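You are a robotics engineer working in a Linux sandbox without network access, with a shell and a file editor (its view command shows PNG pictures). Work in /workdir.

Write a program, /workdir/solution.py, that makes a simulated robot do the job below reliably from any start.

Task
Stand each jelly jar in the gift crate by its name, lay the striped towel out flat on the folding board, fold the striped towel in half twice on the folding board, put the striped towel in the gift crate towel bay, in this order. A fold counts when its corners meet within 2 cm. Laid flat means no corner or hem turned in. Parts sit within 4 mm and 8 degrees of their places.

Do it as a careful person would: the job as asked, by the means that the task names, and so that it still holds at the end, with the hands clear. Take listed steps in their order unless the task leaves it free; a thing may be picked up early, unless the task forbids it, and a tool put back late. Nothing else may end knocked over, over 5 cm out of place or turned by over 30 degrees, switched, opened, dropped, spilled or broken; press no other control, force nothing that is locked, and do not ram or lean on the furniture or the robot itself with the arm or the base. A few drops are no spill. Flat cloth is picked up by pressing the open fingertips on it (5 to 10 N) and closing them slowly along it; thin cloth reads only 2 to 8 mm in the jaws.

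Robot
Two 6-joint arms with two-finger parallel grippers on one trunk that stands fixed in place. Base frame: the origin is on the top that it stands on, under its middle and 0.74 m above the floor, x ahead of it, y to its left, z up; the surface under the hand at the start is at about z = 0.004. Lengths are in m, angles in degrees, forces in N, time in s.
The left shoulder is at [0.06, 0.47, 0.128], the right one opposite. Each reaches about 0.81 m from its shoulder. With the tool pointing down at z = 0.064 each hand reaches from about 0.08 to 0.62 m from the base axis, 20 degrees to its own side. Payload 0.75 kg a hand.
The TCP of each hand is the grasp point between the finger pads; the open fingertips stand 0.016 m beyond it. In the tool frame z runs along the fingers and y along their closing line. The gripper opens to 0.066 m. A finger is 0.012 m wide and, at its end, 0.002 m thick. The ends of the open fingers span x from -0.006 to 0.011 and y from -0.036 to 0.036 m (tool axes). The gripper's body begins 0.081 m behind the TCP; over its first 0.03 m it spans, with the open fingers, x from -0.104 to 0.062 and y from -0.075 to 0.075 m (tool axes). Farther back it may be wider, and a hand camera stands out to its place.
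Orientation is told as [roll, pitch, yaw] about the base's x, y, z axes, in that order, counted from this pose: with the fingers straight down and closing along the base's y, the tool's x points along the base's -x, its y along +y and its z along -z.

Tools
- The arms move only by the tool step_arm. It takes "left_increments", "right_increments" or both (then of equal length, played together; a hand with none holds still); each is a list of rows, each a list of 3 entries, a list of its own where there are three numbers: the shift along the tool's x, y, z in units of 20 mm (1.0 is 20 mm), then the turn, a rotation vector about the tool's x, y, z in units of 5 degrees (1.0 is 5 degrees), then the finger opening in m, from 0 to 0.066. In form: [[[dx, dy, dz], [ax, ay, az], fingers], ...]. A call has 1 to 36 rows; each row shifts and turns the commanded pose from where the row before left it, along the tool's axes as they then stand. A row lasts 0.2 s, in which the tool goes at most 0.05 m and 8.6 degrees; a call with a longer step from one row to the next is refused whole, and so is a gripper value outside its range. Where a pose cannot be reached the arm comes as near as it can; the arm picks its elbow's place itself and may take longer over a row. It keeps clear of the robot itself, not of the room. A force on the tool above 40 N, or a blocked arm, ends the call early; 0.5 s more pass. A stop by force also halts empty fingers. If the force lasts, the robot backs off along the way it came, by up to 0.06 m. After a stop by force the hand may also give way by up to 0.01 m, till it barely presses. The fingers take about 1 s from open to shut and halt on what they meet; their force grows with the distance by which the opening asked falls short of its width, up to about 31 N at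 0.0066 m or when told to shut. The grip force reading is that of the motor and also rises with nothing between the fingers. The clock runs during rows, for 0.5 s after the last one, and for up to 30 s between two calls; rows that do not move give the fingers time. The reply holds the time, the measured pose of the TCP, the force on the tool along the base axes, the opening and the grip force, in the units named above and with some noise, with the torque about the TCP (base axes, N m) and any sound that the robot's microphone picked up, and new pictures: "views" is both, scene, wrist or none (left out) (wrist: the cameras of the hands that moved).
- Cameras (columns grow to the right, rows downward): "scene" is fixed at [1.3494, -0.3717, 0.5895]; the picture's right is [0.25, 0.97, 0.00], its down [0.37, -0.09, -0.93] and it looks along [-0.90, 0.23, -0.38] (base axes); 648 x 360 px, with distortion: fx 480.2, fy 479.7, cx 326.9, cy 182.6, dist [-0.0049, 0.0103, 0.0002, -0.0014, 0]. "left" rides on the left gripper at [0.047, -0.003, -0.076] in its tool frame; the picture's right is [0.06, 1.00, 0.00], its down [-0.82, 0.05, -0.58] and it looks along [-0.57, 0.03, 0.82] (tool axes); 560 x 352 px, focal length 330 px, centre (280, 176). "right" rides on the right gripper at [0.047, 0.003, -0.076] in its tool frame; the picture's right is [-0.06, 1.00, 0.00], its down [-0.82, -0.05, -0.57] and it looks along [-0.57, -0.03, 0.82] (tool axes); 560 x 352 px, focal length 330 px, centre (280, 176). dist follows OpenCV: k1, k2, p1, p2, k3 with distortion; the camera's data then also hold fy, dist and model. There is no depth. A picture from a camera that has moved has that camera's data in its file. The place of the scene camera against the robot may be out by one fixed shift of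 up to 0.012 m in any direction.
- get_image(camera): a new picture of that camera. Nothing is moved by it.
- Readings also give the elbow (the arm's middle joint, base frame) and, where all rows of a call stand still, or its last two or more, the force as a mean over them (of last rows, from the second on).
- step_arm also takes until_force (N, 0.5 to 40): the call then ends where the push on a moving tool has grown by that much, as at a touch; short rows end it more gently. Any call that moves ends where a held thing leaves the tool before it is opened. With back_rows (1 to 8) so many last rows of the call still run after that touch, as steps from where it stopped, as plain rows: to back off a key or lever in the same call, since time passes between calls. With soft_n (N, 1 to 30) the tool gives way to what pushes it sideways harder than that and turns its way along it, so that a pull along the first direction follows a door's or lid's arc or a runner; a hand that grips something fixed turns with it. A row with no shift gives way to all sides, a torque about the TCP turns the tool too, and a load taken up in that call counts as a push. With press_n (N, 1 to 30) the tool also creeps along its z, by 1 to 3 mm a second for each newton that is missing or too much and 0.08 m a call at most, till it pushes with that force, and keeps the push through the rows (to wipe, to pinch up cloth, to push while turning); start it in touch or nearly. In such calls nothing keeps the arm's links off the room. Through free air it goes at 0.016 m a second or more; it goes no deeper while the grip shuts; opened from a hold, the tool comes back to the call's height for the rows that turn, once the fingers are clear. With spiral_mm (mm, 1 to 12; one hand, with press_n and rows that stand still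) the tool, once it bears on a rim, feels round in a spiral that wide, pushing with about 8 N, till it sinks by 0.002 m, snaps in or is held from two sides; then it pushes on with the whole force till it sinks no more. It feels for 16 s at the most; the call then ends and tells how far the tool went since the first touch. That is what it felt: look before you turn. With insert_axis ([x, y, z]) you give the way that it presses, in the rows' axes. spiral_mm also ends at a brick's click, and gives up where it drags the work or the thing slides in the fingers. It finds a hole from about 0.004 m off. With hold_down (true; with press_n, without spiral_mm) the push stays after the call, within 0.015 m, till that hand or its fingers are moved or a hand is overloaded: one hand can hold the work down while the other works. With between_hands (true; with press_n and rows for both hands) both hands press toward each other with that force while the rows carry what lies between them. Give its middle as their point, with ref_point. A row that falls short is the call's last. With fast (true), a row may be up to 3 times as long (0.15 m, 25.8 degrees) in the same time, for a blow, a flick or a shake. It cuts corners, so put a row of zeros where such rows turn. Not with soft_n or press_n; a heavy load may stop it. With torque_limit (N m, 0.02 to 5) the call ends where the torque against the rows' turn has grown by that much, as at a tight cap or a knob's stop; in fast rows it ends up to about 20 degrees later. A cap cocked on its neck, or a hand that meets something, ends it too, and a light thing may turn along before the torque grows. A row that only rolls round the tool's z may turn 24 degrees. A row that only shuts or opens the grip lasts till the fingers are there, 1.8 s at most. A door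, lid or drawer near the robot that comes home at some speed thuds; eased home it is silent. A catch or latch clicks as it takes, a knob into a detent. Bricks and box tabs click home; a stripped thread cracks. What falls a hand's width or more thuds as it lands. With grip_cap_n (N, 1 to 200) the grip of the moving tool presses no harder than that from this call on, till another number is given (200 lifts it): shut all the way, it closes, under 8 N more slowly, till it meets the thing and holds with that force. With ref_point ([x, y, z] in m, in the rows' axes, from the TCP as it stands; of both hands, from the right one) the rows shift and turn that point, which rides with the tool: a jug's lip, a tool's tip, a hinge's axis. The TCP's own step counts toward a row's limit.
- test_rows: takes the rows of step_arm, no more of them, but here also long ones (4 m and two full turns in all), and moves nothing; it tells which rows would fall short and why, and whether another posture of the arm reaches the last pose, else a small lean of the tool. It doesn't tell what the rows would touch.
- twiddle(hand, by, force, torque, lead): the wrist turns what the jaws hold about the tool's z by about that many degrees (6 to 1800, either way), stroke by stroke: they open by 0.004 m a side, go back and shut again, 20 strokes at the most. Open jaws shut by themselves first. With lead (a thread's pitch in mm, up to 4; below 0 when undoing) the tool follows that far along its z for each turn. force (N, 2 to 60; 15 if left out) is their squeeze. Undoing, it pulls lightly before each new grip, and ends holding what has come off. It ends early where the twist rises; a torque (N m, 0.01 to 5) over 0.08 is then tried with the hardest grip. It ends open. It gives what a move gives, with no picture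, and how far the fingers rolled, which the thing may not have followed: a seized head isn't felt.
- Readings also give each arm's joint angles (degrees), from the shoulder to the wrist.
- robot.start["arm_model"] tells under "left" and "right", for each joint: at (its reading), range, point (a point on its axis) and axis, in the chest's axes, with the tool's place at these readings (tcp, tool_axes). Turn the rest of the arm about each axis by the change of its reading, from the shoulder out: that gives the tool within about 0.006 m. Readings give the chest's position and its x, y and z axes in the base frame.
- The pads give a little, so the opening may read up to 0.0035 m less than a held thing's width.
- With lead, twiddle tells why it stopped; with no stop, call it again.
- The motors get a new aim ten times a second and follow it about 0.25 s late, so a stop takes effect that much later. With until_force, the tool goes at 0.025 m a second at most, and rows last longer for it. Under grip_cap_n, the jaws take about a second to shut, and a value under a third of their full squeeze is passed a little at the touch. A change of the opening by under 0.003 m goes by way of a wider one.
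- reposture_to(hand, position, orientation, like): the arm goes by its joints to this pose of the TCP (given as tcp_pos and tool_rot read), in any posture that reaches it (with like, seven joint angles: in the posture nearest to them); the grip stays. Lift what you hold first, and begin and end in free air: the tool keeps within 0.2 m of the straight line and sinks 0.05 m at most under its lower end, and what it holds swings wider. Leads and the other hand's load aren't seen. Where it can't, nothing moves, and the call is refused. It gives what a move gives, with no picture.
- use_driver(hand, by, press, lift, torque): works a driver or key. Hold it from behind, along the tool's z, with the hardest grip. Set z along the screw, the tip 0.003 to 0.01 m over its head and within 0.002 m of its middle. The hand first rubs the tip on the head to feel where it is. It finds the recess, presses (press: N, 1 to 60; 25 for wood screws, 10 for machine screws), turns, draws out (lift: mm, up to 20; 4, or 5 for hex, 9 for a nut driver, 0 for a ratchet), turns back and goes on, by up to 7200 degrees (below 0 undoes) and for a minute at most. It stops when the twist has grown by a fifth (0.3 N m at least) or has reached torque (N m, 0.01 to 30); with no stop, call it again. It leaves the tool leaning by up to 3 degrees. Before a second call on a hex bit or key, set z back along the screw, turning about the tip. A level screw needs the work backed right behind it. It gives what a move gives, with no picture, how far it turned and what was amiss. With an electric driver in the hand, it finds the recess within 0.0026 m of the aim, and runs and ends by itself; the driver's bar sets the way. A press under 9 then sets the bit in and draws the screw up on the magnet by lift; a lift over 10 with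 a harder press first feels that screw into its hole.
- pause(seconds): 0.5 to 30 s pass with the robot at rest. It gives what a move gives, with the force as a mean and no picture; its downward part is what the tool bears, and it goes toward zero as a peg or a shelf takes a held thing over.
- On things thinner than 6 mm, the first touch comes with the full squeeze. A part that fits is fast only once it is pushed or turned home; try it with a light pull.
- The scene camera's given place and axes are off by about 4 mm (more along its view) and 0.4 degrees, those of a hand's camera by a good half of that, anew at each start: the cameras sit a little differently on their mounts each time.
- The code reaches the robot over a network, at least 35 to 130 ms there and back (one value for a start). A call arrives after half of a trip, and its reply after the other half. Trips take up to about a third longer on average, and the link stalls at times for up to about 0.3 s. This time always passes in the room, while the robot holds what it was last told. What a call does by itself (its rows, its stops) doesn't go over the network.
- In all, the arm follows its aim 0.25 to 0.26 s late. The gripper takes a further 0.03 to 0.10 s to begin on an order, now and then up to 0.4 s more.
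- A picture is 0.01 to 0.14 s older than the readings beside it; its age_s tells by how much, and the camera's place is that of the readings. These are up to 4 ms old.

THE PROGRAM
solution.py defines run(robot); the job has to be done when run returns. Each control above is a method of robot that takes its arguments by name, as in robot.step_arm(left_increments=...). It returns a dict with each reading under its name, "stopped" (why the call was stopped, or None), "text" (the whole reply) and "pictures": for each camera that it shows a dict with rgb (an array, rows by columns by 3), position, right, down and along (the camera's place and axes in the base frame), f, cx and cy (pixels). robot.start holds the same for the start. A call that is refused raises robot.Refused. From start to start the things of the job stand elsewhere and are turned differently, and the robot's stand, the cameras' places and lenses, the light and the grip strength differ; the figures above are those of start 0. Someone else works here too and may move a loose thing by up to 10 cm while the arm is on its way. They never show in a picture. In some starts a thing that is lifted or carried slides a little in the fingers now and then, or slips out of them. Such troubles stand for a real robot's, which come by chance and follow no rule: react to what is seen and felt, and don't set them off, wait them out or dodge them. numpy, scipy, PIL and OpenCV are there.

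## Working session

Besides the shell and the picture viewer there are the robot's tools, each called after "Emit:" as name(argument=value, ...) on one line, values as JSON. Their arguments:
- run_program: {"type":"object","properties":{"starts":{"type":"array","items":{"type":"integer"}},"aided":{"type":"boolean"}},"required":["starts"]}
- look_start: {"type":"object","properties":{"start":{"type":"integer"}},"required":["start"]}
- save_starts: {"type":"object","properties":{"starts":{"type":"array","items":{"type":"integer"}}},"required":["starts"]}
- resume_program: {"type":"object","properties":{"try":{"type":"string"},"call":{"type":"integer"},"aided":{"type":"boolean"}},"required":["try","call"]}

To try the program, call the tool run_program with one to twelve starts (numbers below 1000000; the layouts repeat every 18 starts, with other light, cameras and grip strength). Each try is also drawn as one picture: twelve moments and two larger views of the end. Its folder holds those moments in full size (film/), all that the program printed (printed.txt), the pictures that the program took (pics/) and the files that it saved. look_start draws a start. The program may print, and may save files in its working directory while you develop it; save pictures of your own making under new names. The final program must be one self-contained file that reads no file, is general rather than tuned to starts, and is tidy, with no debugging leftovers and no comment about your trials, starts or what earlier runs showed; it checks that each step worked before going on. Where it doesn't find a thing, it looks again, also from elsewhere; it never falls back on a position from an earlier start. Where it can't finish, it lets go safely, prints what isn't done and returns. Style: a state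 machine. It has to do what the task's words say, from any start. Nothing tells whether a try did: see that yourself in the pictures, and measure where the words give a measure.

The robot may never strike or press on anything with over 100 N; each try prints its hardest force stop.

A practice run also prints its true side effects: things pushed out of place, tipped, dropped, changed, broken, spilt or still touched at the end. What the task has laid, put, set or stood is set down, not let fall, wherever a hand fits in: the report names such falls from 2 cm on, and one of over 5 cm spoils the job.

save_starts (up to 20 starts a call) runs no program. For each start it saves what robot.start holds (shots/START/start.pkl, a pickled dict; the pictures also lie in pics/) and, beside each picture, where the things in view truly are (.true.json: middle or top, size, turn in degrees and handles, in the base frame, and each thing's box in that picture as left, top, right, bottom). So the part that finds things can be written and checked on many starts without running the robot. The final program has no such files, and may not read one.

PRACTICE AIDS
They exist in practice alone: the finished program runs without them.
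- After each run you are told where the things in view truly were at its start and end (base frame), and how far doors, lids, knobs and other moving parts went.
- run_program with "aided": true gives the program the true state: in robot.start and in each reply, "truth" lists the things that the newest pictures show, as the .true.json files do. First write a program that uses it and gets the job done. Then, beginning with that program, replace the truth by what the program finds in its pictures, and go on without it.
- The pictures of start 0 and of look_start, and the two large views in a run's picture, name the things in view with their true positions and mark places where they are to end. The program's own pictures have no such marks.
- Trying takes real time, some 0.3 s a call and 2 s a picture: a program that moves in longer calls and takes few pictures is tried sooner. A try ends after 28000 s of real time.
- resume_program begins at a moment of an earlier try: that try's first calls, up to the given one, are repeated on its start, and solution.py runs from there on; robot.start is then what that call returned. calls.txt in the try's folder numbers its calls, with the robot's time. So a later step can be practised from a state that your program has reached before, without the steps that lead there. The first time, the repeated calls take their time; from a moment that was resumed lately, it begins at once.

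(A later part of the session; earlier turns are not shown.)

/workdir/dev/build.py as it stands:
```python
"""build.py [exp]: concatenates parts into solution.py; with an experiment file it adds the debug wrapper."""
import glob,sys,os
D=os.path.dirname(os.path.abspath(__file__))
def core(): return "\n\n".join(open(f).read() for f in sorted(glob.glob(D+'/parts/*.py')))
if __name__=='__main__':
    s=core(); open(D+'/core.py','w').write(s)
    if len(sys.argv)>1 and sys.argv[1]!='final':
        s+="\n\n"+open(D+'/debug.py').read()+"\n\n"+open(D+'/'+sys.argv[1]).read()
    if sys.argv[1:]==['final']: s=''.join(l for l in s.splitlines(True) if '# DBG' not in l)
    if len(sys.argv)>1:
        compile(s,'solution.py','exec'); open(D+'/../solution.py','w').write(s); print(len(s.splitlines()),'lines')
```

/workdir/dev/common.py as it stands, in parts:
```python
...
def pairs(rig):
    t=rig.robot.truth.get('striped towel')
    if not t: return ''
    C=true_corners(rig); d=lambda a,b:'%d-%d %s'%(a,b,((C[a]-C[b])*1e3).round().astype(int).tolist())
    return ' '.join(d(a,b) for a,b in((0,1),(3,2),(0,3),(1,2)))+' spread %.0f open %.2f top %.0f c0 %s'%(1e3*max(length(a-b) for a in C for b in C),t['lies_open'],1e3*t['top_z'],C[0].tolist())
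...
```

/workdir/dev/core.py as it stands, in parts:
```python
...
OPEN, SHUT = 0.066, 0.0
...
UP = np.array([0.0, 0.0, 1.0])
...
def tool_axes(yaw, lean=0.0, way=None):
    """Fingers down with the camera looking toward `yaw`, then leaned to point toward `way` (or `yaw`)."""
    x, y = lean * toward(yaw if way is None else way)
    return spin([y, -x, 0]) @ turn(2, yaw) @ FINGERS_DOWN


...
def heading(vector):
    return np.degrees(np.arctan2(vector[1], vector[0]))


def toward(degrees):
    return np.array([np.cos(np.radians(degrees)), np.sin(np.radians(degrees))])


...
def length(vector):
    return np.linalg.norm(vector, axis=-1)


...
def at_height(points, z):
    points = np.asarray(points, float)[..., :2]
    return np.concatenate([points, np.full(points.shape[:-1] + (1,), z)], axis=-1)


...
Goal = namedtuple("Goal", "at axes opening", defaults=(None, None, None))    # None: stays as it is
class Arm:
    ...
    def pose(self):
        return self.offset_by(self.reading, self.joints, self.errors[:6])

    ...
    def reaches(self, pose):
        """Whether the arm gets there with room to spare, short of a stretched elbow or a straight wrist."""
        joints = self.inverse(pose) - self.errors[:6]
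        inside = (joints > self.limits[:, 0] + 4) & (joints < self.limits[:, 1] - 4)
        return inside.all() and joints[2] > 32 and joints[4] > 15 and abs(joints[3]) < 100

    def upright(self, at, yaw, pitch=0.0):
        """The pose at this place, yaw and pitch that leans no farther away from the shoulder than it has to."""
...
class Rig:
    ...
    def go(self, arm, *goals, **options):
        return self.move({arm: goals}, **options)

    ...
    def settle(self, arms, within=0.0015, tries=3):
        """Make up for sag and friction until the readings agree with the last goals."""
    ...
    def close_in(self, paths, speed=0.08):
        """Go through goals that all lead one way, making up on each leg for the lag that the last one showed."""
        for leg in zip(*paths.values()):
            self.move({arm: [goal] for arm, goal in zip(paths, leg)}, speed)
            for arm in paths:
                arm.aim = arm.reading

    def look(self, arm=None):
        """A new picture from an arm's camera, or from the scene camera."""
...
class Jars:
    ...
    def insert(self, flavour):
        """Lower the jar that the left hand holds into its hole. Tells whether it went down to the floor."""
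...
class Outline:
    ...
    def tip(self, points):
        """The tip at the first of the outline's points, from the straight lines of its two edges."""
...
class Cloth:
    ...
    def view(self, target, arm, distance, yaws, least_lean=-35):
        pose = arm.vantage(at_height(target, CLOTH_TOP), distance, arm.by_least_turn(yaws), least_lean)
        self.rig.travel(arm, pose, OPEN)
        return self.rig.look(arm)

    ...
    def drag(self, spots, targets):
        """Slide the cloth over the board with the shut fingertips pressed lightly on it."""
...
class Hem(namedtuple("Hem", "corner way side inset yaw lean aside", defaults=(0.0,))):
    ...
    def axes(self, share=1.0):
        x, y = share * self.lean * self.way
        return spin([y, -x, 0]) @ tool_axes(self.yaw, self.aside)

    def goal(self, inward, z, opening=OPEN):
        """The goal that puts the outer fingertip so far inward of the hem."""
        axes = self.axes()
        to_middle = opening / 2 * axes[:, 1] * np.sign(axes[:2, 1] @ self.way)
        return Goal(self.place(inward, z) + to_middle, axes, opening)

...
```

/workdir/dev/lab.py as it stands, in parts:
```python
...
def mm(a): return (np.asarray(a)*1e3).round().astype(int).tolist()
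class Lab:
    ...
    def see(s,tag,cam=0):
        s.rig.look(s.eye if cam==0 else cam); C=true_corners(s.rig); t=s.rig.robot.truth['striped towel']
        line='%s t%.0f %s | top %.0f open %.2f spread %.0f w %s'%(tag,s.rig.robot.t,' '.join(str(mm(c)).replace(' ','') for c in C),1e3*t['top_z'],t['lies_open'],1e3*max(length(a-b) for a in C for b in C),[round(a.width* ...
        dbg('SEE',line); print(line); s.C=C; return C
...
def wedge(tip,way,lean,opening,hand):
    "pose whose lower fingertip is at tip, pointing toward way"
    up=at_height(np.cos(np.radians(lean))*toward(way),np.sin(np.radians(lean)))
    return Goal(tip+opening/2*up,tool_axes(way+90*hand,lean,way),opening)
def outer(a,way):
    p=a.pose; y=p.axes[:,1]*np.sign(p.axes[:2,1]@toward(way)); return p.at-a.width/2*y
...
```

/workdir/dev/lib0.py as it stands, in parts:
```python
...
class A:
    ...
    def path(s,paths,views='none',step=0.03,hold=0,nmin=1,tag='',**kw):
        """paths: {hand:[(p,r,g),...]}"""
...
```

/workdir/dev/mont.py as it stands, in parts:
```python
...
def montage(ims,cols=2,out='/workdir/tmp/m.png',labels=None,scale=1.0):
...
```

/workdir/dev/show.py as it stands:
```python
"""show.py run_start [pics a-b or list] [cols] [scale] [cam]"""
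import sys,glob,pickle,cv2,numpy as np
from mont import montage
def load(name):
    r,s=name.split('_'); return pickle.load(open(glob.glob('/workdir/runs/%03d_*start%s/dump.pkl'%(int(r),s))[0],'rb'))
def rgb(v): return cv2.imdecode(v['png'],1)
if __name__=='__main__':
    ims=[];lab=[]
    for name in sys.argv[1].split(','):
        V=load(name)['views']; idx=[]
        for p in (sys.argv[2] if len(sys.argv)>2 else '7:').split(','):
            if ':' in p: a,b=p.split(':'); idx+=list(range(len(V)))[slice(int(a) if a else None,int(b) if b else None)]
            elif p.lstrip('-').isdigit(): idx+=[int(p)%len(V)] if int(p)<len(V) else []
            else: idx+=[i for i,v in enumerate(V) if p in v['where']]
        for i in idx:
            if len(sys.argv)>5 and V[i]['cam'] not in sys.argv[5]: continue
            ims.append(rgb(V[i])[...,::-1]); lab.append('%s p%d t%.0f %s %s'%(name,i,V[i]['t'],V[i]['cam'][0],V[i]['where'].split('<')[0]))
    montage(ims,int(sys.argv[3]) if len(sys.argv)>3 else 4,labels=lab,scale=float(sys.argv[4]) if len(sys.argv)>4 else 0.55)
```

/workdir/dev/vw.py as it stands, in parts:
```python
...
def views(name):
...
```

View /workdir/tmp/m.png

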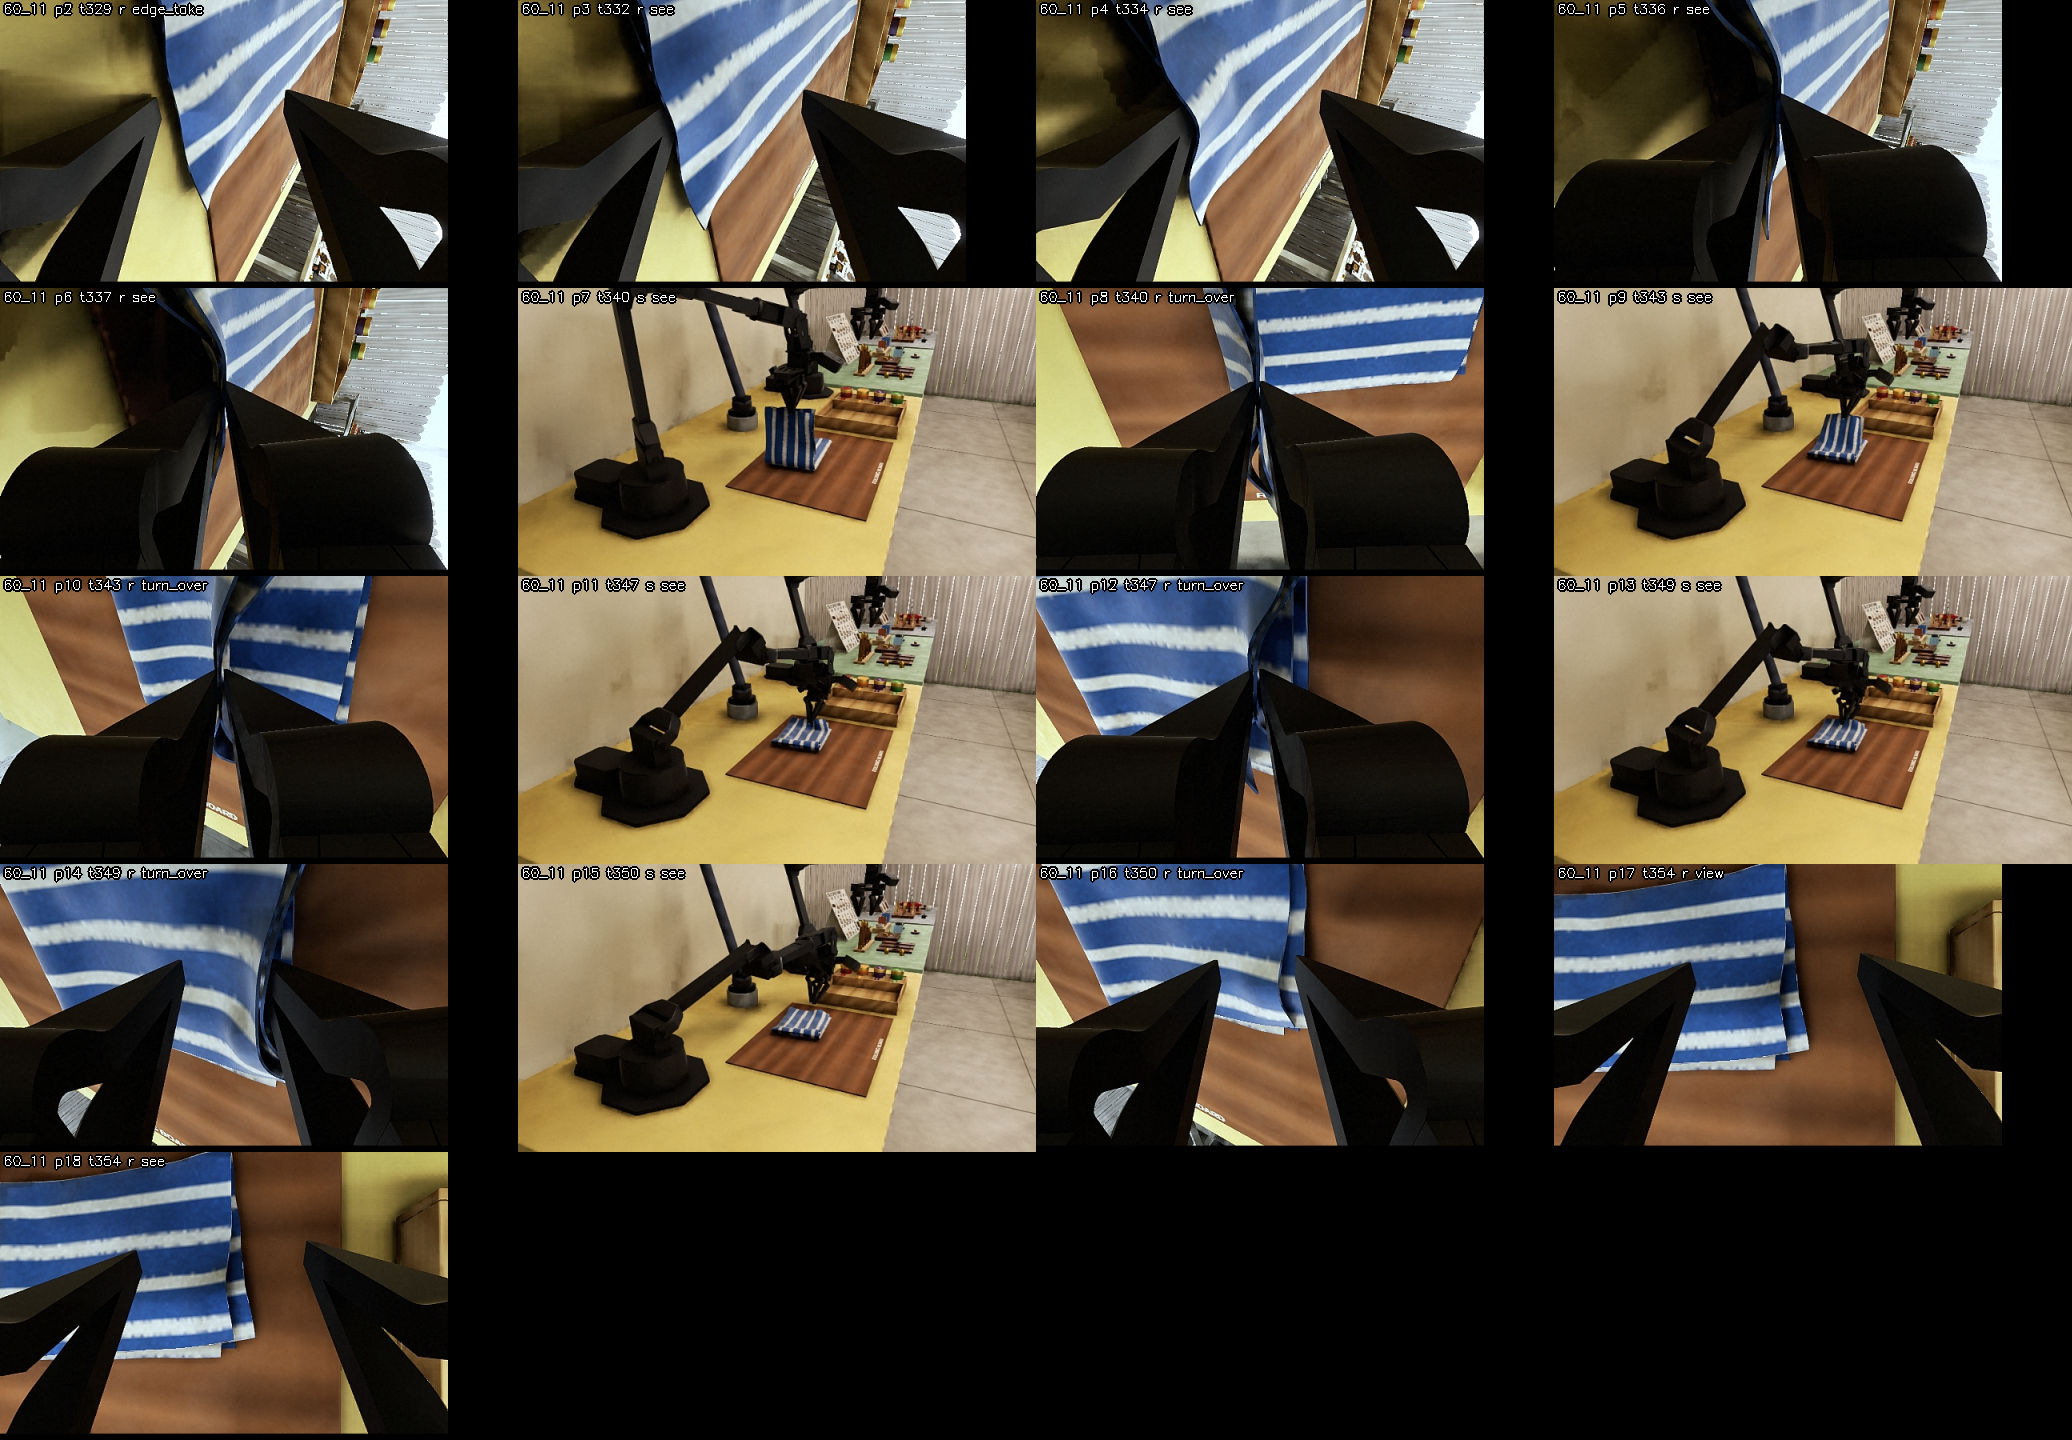

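```bash
cd /workdir/dev; sed -n 14,24p ../runs/060_start11/dbg.txt | cut -c1-200; cat >> x11.py <<'E'
def ends(s):
    o=np.argsort(s.C[:,1]); return s.C[o[:2]],s.C[o[2:]]
def X1(s,h=0.012,lean=60,op=0.05,high=0.3,over_=0.03,endlean=30,z=0.016,speed=0.1):
    rig,R=s.rig,s.R; s.see('start',None); edge=s.board.centre[1]-0.203; r,l=ends(s); spot=r.mean(0)[:2]+[0,0.04]
    s.cloth.drag({R:spot},{R:spot-[0,r[:,1].mean()-(edge-h)]}); s.see('shifted',None); r,l=ends(s); x=r[:,0].mean()
    W=lambda d,z,o=op,l=lean:wedge(np.array([x,edge+d,z]),90,l,o,-1); tip=lambda:outer(R,90)
    info=lambda:'d%.1f z%.1f F%s w%.1f |'%(1e3*(tip()[1]-edge),1e3*tip()[2],R.force.round(),1e3*R.width)
    d0=-h-0.012
    rig.go(R,W(d0,0.06)); rig.close_in({R:[W(d0,z_) for z_ in(0.025,0.012,0.005)]},0.15)
    down=dict(press_n=2,insert_axis=(-UP@R.goal.axes).tolist())
    rig.go(R,Goal(),least_rows=4,**down); t=info(); z0=tip()[2]; rig.look(R)
    rig.go(R,W(-0.002,z0),speed=0.03,rest=1,**down); t+=info(); s.see(' under',R)
    rig.close_in({R:[W(-0.002,z0+0.006),W(0,z0+0.014)]},0.04); t+=info()
    y=R.goal.axes[:,1]*np.sign(R.goal.axes[2,1])
    rig.go(R,Goal(R.goal.at-(op/2-0.01)*y,None,SHUT),least_rows=6,rest=2); t+=info(); s.see(' shut',R); print(t)
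    u=toward(90); tg=l.mean(0)[:2]
    P=lambda at,lean:Goal(at,tool_axes(0,abs(lean),heading(u*np.sign(lean or 1))))
    st0=at_height(R.pose.at,0.016)
    while endlean>0 and not R.reaches(P(at_height(tg-over_*u,z),-endlean)): endlean-=2
    def arc(an):
        w=at_height(tg-over_*u,z)-st0; c,sn=toward(an)
        return P(st0+(1-c)/2*w+high*sn*length(w)*UP,np.interp(an,[20,90,150],[55,0,-endlean]))
    for an in((30,55),(90,),(120,150)):
        rig.go(R,*map(arc,an),speed=speed,rest=1); s.see('a%d'%an[-1],None)
    rig.close_in({R:[arc(170),arc(180)]}); rig.settle([R],0.002,2); s.see('down',None); rig.look(R); print('hand',mm(R.pose.at),endlean)
    y=R.goal.axes[:,1]*np.sign(R.goal.axes[2,1] or 1)
    rig.go(R,Goal(R.goal.at+0.01*y,None,0.03),least_rows=4,rest=2)
    rig.go(R,Goal(R.goal.at+at_height(0.035*u,0.015)),speed=0.06); s.see('swept',None)
    rig.go(R,R.upright(R.goal.at+0.05*UP,0),speed=0.1)
    s.cloth.view(s.C[:,:2].mean(0)+[0,-0.08],R,0.4,(0,90)); s.see('end',R); print(pairs(rig))
E
echo "X1(s)" > queue.txt; python build.py x11.py
```

```text
#10 t325 edge_take<<module><run  R11 [0.2515, -0.3849, 0.0755] [54.7, -0.4, 2.1] F[-1.5, 1.8, 2.4] w0.05 
#11 t326 close_in<edge_take<<module>  R2 [0.252, -0.3855, 0.0432] [55.1, -0.3, 2.6] F[2.9, 0.0, 4.7] w0.05 
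#12 t327 close_in<edge_take<<module>  R1 [0.255, -0.3827, 0.0307] [56.2, -0.7, 2.2] F[1.3, -2.9, 4.8] w0.05 
#13 t328 close_in<edge_take<<module>  R1 [0.254, -0.3788, 0.0232] [56.0, -0.5, 2.9] F[1.3, -2.3, 4.5] w0.05 
#14 t329 edge_take<<module><run {'press_n': 3} R4 [0.253, -0.3763, 0.0203] [56.1, -0.8, 3.0] F[0.3, -4.1, 7.5] w0.05 
#15 t329 PIC2 right edge_take<<module><run [[0.3, -0.003, 0.009], [0.306, -0.013, 0.007], [0.326, -0.365, 0.013], [0.326, -0.355, 0.005]] 0.52 0.017
#16 t330 close_in<edge_take<<module>  R3 [0.2572, -0.3698, 0.0195] [56.1, -1.1, 1.2] F[-0.6, -22.4, 19.4] w0.0493 
#17 t332 close_in<edge_take<<module>  R3 [0.2549, -0.3587, 0.0202] [56.5, -0.8, 2.5] F[-0.2, 1.8, 2.5] w0.05 stopped in row 3 (right hand): the force on the tool passed its limit at 40 N (the readings
#18 t332 PIC3 right see<edge_take<<module> [[0.3, -0.003, 0.009], [0.306, -0.013, 0.007], [0.325, -0.365, 0.013], [0.326, -0.355, 0.005]] 0.52 0.017
SEE  under t332 [300,-3,9] [306,-13,7] [325,-365,13] [326,-355,5] | top 17 open 0.52 spread 363 w []
#19 t332 close_in<edge_take<<module>  R1 [0.256, -0.3588, 0.0251] [55.9, -1.2, 2.3] F[5.1, -3.0, -5.9] w0.0503  stops so far: 1, the hardest at 40 N
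2107 lines
```

Emit:
resume_program(try="022_start11", call=196, aided=true)

```text
start 11: the program ran to its end; ended at 302 s after 38 calls; force stops 0; side effects: none; picture: runs/061_start11/film.png
truly, at the start (base frame, m): cherry jelly jar middle [0.015, 0.235, 0.032], turned 152.0 degrees; peach jelly jar middle [0.153, 0.11, 0.032], turned -51.0 degrees; grape jelly jar middle [0.081, 0.314, 0.032], turned 58.0 degrees; mint jelly jar middle [0.139, 0.228, 0.032], turned 98.0 degrees; striped towel middle [0.398, -0.468, 0.018], its own corners [[0.317, -0.56, 0.001], [0.326, -0.5, 0.001], [0.388, -0.358, 0.004], [0.419, -0.487, 0.025]], 28% lying open; folding board top [0.31, -0.145, 0.004], turned 90.0 degrees; gift crate towel bay top [0.345, 0.192, 0.006], turned 90.0 degrees; gift crate middle [0.345, 0.24, 0.021], turned 90.0 degrees
truly, at the end (base frame, m): cherry jelly jar middle [0.254, 0.353, 0.038], turned -146.0 degrees; peach jelly jar middle [0.315, 0.355, 0.038], turned -14.0 degrees; grape jelly jar middle [0.377, 0.355, 0.038], turned 111.0 degrees; mint jelly jar middle [0.439, 0.353, 0.038], turned 130.0 degrees; striped towel middle [0.308, -0.098, 0.007], its own corners [[0.173, -0.004, 0.005], [0.428, -0.004, 0.005], [0.407, -0.004, 0.007], [0.318, -0.127, 0.007]], 51% lying open; folding board top [0.31, -0.145, 0.004], turned 90.0 degrees; gift crate middle [0.345, 0.24, 0.021], turned 90.0 degrees
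X1(s)
start t261 [166,39,5] [422,41,5] [431,-314,9] [180,-310,5] | top 14 open 0.99 spread 441 w []
shifted t273 [174,-5,5] [429,-7,5] [434,-363,8] [182,-354,5] | top 14 open 0.99 spread 442 w [7.5]
 under t281 [174,-5,5] [429,-7,5] [434,-363,8] [182,-354,5] | top 14 open 0.99 spread 442 w []
 shut t286 [174,-5,5] [429,-7,5] [431,-363,7] [187,-356,5] | top 34 open 0.97 spread 441 w [1.7]
d-23.5 z1.3 F[-0. -1.  3.] w50.0 |d-6.2 z1.0 F[ 2. -9.  6.] w50.0 |d1.7 z14.4 F[ 1. -1. -7.] w50.3 |d8.1 z26.6 F[-5.  2.  4.] w1.7 |
a55 t288 [174,-5,5] [429,-7,5] [373,-340,20] [238,-343,19] | top 98 open 0.84 spread 390 w [1.7]
a90 t290 [174,-5,5] [429,-7,5] [321,-257,46] [312,-257,34] | top 120 open 0.68 spread 295 w [1.7]
a150 t293 [174,-4,5] [429,-7,5] [401,-8,12] [319,-136,9] | top 72 open 0.51 spread 255 w [1.7]
down t295 [174,-4,5] [430,-6,5] [408,-6,7] [318,-127,7] | top 30 open 0.51 spread 256 w [1.7]
hand [301, -36, 17] 28
swept t298 [173,-4,5] [428,-4,5] [407,-4,7] [318,-127,7] | top 26 open 0.51 spread 255 w []
end t302 [173,-4,5] [428,-4,5] [407,-4,7] [318,-127,7] | top 26 open 0.51 spread 255 w []
0-1 [-255, 0, 0] 3-2 [-89, -123, 0] 0-3 [-145, 123, -2] 1-2 [21, 0, -2] spread 255 open 0.51 top 26 c0 [0.173, -0.004, 0.005]
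real 112 19:25:20
```

```bash
cd /workdir/dev; python show.py 61_11 '1:' 4 0.8
```

```text
(no output)
```

View /workdir/tmp/m.png

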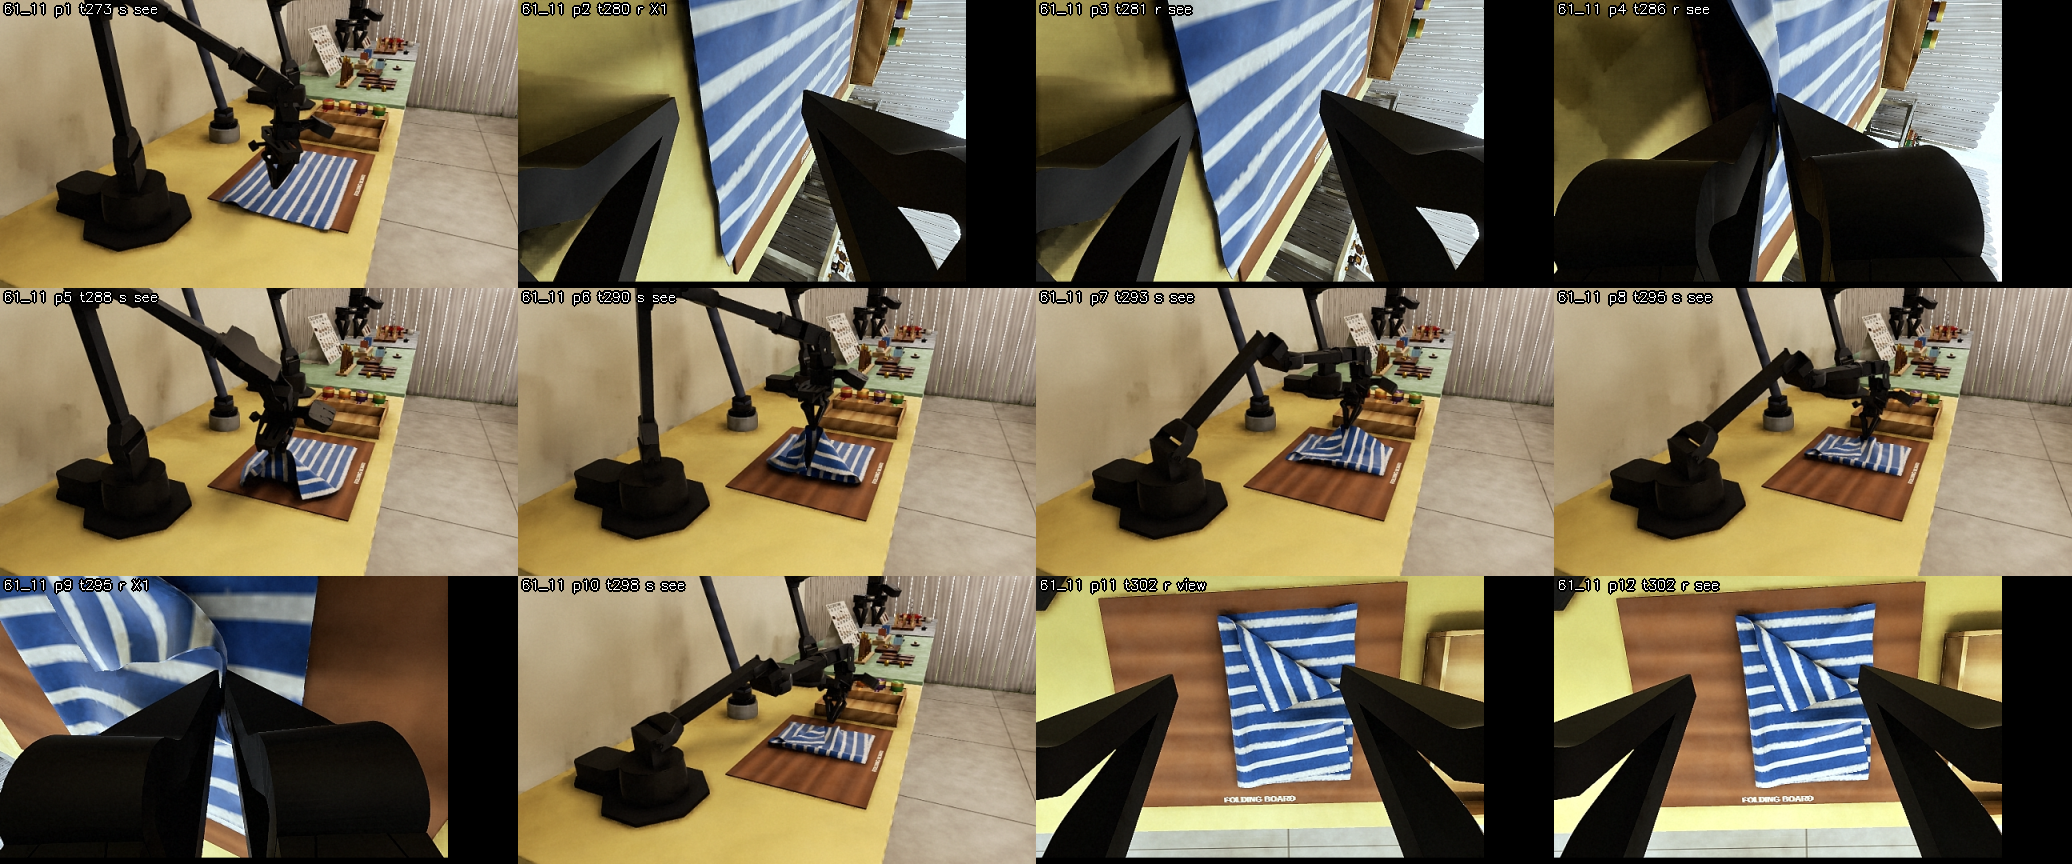

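```bash
cd /workdir/dev; for s in 0 1 2 3 4 5 6 7 8 9 10 11; do f=../runs/022_start$s/dbg.txt; [ -f $f ] && { echo "== $s $(grep VARIANT $f)"; grep "^PRESSED\|^WIDTHS\|^UP\|^DOWN\|^RESULT" $f | grep -B1 -A3 -m1 "^WIDTHS" | sed 's/array//g; s/, /,/g; s/0-3.*//' | cut -c1-260; }; done; cat vw.py
```

```text
== 0 VARIANT 1 0.028 4
PRESSED tilt -0.45 z 3.8 Fz 15.8 Tx 0.09 xy [0.2975 0.0402] w 55.8 tilt 0.68 z 3.0 Fz 16.0 Tx 0.26 xy [ 0.2986 -0.223 ] w 55.4 [ 0.0012 -0.0045] [0.0013 0.0023]
WIDTHS [0.002,0.002] 0-1 [192,19,0] 3-2 [197,17,-4] 
UP 0-1 [-14,19,23] 3-2 [6,21,-27] 
DOWN 0-1 [21,22,4] 3-2 [-19,18,-3] 
RESULT [0.127 0.354] 0-1 [23,21,6] 3-2 [-19,18,-4] 
== 2 VARIANT 1 0.052 None
PRESSED tilt -0.51 z 6.1 Fz 15.6 Tx -0.44 xy [ 0.2931 -0.0683] w 55.8 tilt 0.37 z 3.3 Fz 15.6 Tx 0.51 xy [ 0.2999 -0.326 ] w 55.4 [ 0.0018 -0.011 ] [0.0012 0.0012]
WIDTHS [0.002,0.002] 0-1 [-218,2,-10] 3-2 [-200,10,5] 
UP 0-1 [-24,11,-2] 3-2 [-17,4,-2] 
DOWN 0-1 [-30,21,0] 3-2 [-29,5,0] 
RESULT [0.127 0.354] 0-1 [-30,19,0] 3-2 [-31,6,0] 
== 3 VARIANT -1 0.052 4
PRESSED tilt -0.38 z 3.4 Fz 14.0 Tx -0.24 xy [ 0.3113 -0.0001] w 56.0 tilt 0.12 z 3.1 Fz 15.2 Tx -0.05 xy [ 0.3129 -0.2635] w 56.0 [ 0.0023 -0.004 ] [0.0018 0.0026]
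WIDTHS [0.002,0.002] 0-1 [-219,2,-12] 3-2 [-220,1,1] 
UP 0-1 [-16,3,3] 3-2 [-17,5,-3] 
DOWN 0-1 [-3,3,-12] 3-2 [-18,18,-2] 
RESULT [0.127 0.354] 0-1 [-4,3,-11] 3-2 [-18,17,-2] 
== 5 VARIANT -1 0.028 None
PRESSED tilt 0.16 z 7.3 Fz 14.1 Tx 0.27 xy [ 0.323 -0.058] w 55.9 tilt 0.75 z 3.9 Fz 14.7 Tx 0.56 xy [ 0.3162 -0.3149] w 58.1 [ 0.0057 -0.0116] [0.0022 0.0014]
WIDTHS [0.003,0.0023] 0-1 [196,-4,2] 3-2 [185,-5,-7] 
UP 0-1 [9,-2,26] 3-2 [41,-1,17] 
DOWN 0-1 [-19,-2,4] 3-2 [-13,4,6] 
RESULT [0.127 0.354] 0-1 [-19,-1,4] 3-2 [-17,3,9] 
== 6 VARIANT 1 0.052 4
PRESSED tilt -0.10 z 6.0 Fz 17.5 Tx 0.11 xy [ 0.2554 -0.0516] w 55.4 tilt 0.32 z 5.3 Fz 14.5 Tx 0.42 xy [ 0.2608 -0.3166] w 56.2 [ 0.0006 -0.0029] [0.0016 0.0021]
WIDTHS [0.0022,0.0022] 0-1 [-218,4,-2] 3-2 [-187,14,10] 
UP 0-1 [-17,4,0] 3-2 [-22,19,14] 
DOWN 0-1 [-6,4,5] 3-2 [-5,18,7] 
RESULT [0.127 0.354] 0-1 [-6,3,5] 3-2 [-2,14,8] 
== 7 VARIANT -1 0.052 None
PRESSED tilt -0.03 z 5.6 Fz 15.1 Tx 0.01 xy [ 0.2996 -0.0087] w 55.9 tilt 0.18 z 5.0 Fz 16.6 Tx -0.05 xy [ 0.3052 -0.2704] w 56.2 [ 0.0028 -0.0045] [0.0019 0.0037]
WIDTHS [0.0021,0.0026] 0-1 [189,-5,-2] 3-2 [216,-4,2] 
UP 0-1 [5,-9,10] 3-2 [12,-9,-4] 
DOWN 0-1 [-13,-12,-11] 3-2 [8,-8,-1] 
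RESULT [0.127 0.354] 0-1 [-14,-11,-11] 3-2 [7,-9,-1] 
== 8 VARIANT 1 0.028 None
PRESSED tilt -0.42 z 3.5 Fz 13.2 Tx -0.48 xy [ 0.2896 -0.0058] w 56.3 tilt 0.50 z 4.4 Fz 15.9 Tx 0.46 xy [ 0.2976 -0.2691] w 54.8 [ 0.001  -0.0047] [-0.0001  0.0019]
WIDTHS [0.0018,0.0022] 0-1 [213,1,-3] 3-2 [220,-1,-6] 
UP 0-1 [18,-6,-2] 3-2 [19,-3,-1] 
DOWN 0-1 [3,-2,-13] 3-2 [16,-3,-4] 
RESULT [0.127 0.354] 0-1 [2,-2,-12] 3-2 [16,-3,-4] 
== 9 VARIANT -1 0.028 4
PRESSED tilt 0.16 z 4.7 Fz 15.8 Tx 0.24 xy [ 0.3043 -0.0078] w 56.3 tilt 0.36 z 5.2 Fz 13.6 Tx 0.05 xy [ 0.3094 -0.2737] w 55.7 [ 0.     -0.0031] [0.001  0.0009]
WIDTHS [0.002,0.0022] 0-1 [215,-2,4] 3-2 [219,2,0] 
UP 0-1 [8,-9,3] 3-2 [0,-5,2] 
DOWN 0-1 [-1,-5,8] 3-2 [3,-7,0] 
RESULT [0.127 0.354] 0-1 [0,-4,7] 3-2 [1,-7,0] 
== 11 VARIANT -1 0.052 None
PRESSED tilt -0.34 z 5.7 Fz 14.7 Tx -0.28 xy [ 0.2968 -0.0146] w 56.4 tilt 0.14 z 4.1 Fz 14.3 Tx -0.01 xy [ 0.3017 -0.2748] w 55.8 [ 0.0031 -0.0075] [0.0021 0.0023]
WIDTHS [0.0017,0.002] 0-1 [-212,8,0] 3-2 [-201,6,-8] 
UP 0-1 [-9,10,1] 3-2 [-11,12,-4] 
DOWN 0-1 [-7,11,3] 3-2 [-1,10,-5] 
RESULT [0.127 0.354] 0-1 [-6,9,2] 3-2 [0,9,-5] 
import sys,pickle,glob
exec(open('/workdir/dev/core.py').read())
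def dbg(*a): pass
def mm(a): return (np.asarray(a)*1e3).round().astype(int).tolist()
class A: pass
def folder(name):
    r,s=name.split('_'); return glob.glob('/workdir/runs/%03d_*start%s'%(int(r),s))[0]
def views(name):
    D=pickle.load(open(folder(name)+'/dump.pkl','rb')); out=[]
    import os
    if os.path.exists(folder(name)+'/state.pkl'): F=pickle.load(open(folder(name)+'/state.pkl','rb'))['fingers']
    else:
        def w(v): x=A(); x.rgb=cv2.imdecode(v['png'],1); return x
        F={n:finger_mask([w(v) for v in D['views'] if v['cam']==n][:3]) for n in('left','right')}
    for d in D['views']:
        v=View.__new__(View); v.__dict__.update(d['view']); v.rgb=cv2.imdecode(d['png'],1); v.d=d; v.where=d['where']; v.arm=None
        if d['cam']!='scene': v.arm=A(); v.arm.name=d['cam']; v.arm.side=1 if d['cam']=='left' else -1; v.arm.fingers=F[d['cam']]
        t=d['truth'].get('striped towel'); v.C=np.array(t['own_corners']) if t else None
        out.append(v)
    return out
```

```bash
cd /workdir/dev; cat > /tmp/p.py <<'E'
import sys; sys.path.insert(0,'/workdir/dev')
from vw import *
from mont import montage
ims=[];lab=[]
for s in (0,2,3,5,6,7,8,9,11):
    V=views('22_%d'%s); k=[i for i,v in enumerate(V) if v.where.startswith('<listcomp>') and 'fold_lengthwise' in v.where][:2]
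    for i in k:
        v=V[i]; C=v.C; o=np.argsort(-v.arm.side*C[:,1])[:2]; ims.append(v.rgb[...,::-1]); lab.append('%d %s d%.0f'%(s,v.arm.name,1e3*length(C[o[0]]-C[o[1]])))
montage(ims,4,labels=lab,scale=0.85)
E
python /tmp/p.py
```

```text
Traceback (most recent call last):
  File "/tmp/p.py", line 9, in <module>
    montage(ims,4,labels=lab,scale=0.85)
    ~~~~~~~^^^^^^^^^^^^^^^^^^^^^^^^^^^^^
  File "/workdir/dev/mont.py", line 3, in montage
    h=max(i.shape[0] for i in ims); w=max(i.shape[1] for i in ims)
ValueError: max() iterable argument is empty
```

View /workdir/tmp/m.png

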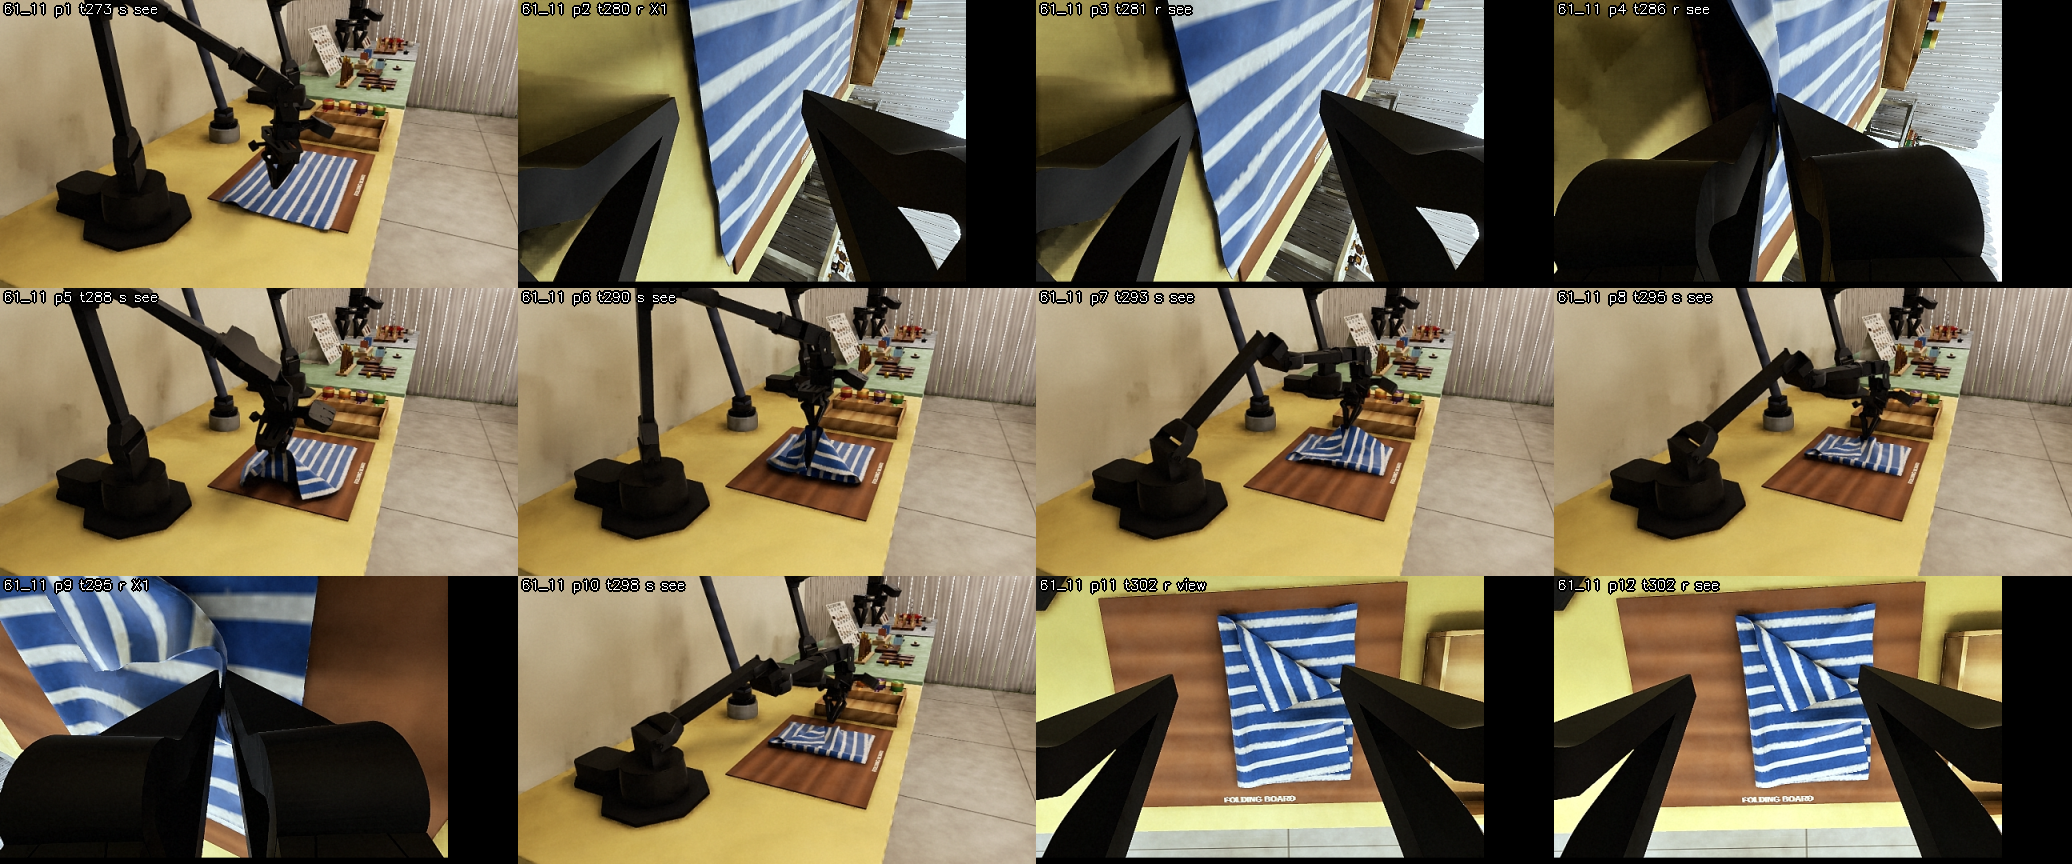

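```bash
cd /workdir/dev; sed -i "s/v.where.startswith('<listcomp>') and 'fold_lengthwise' in v.where/v.where.startswith('fold_lengthwise') and v.arm/" /tmp/p.py; python /tmp/p.py
```

```text
(no output)
```

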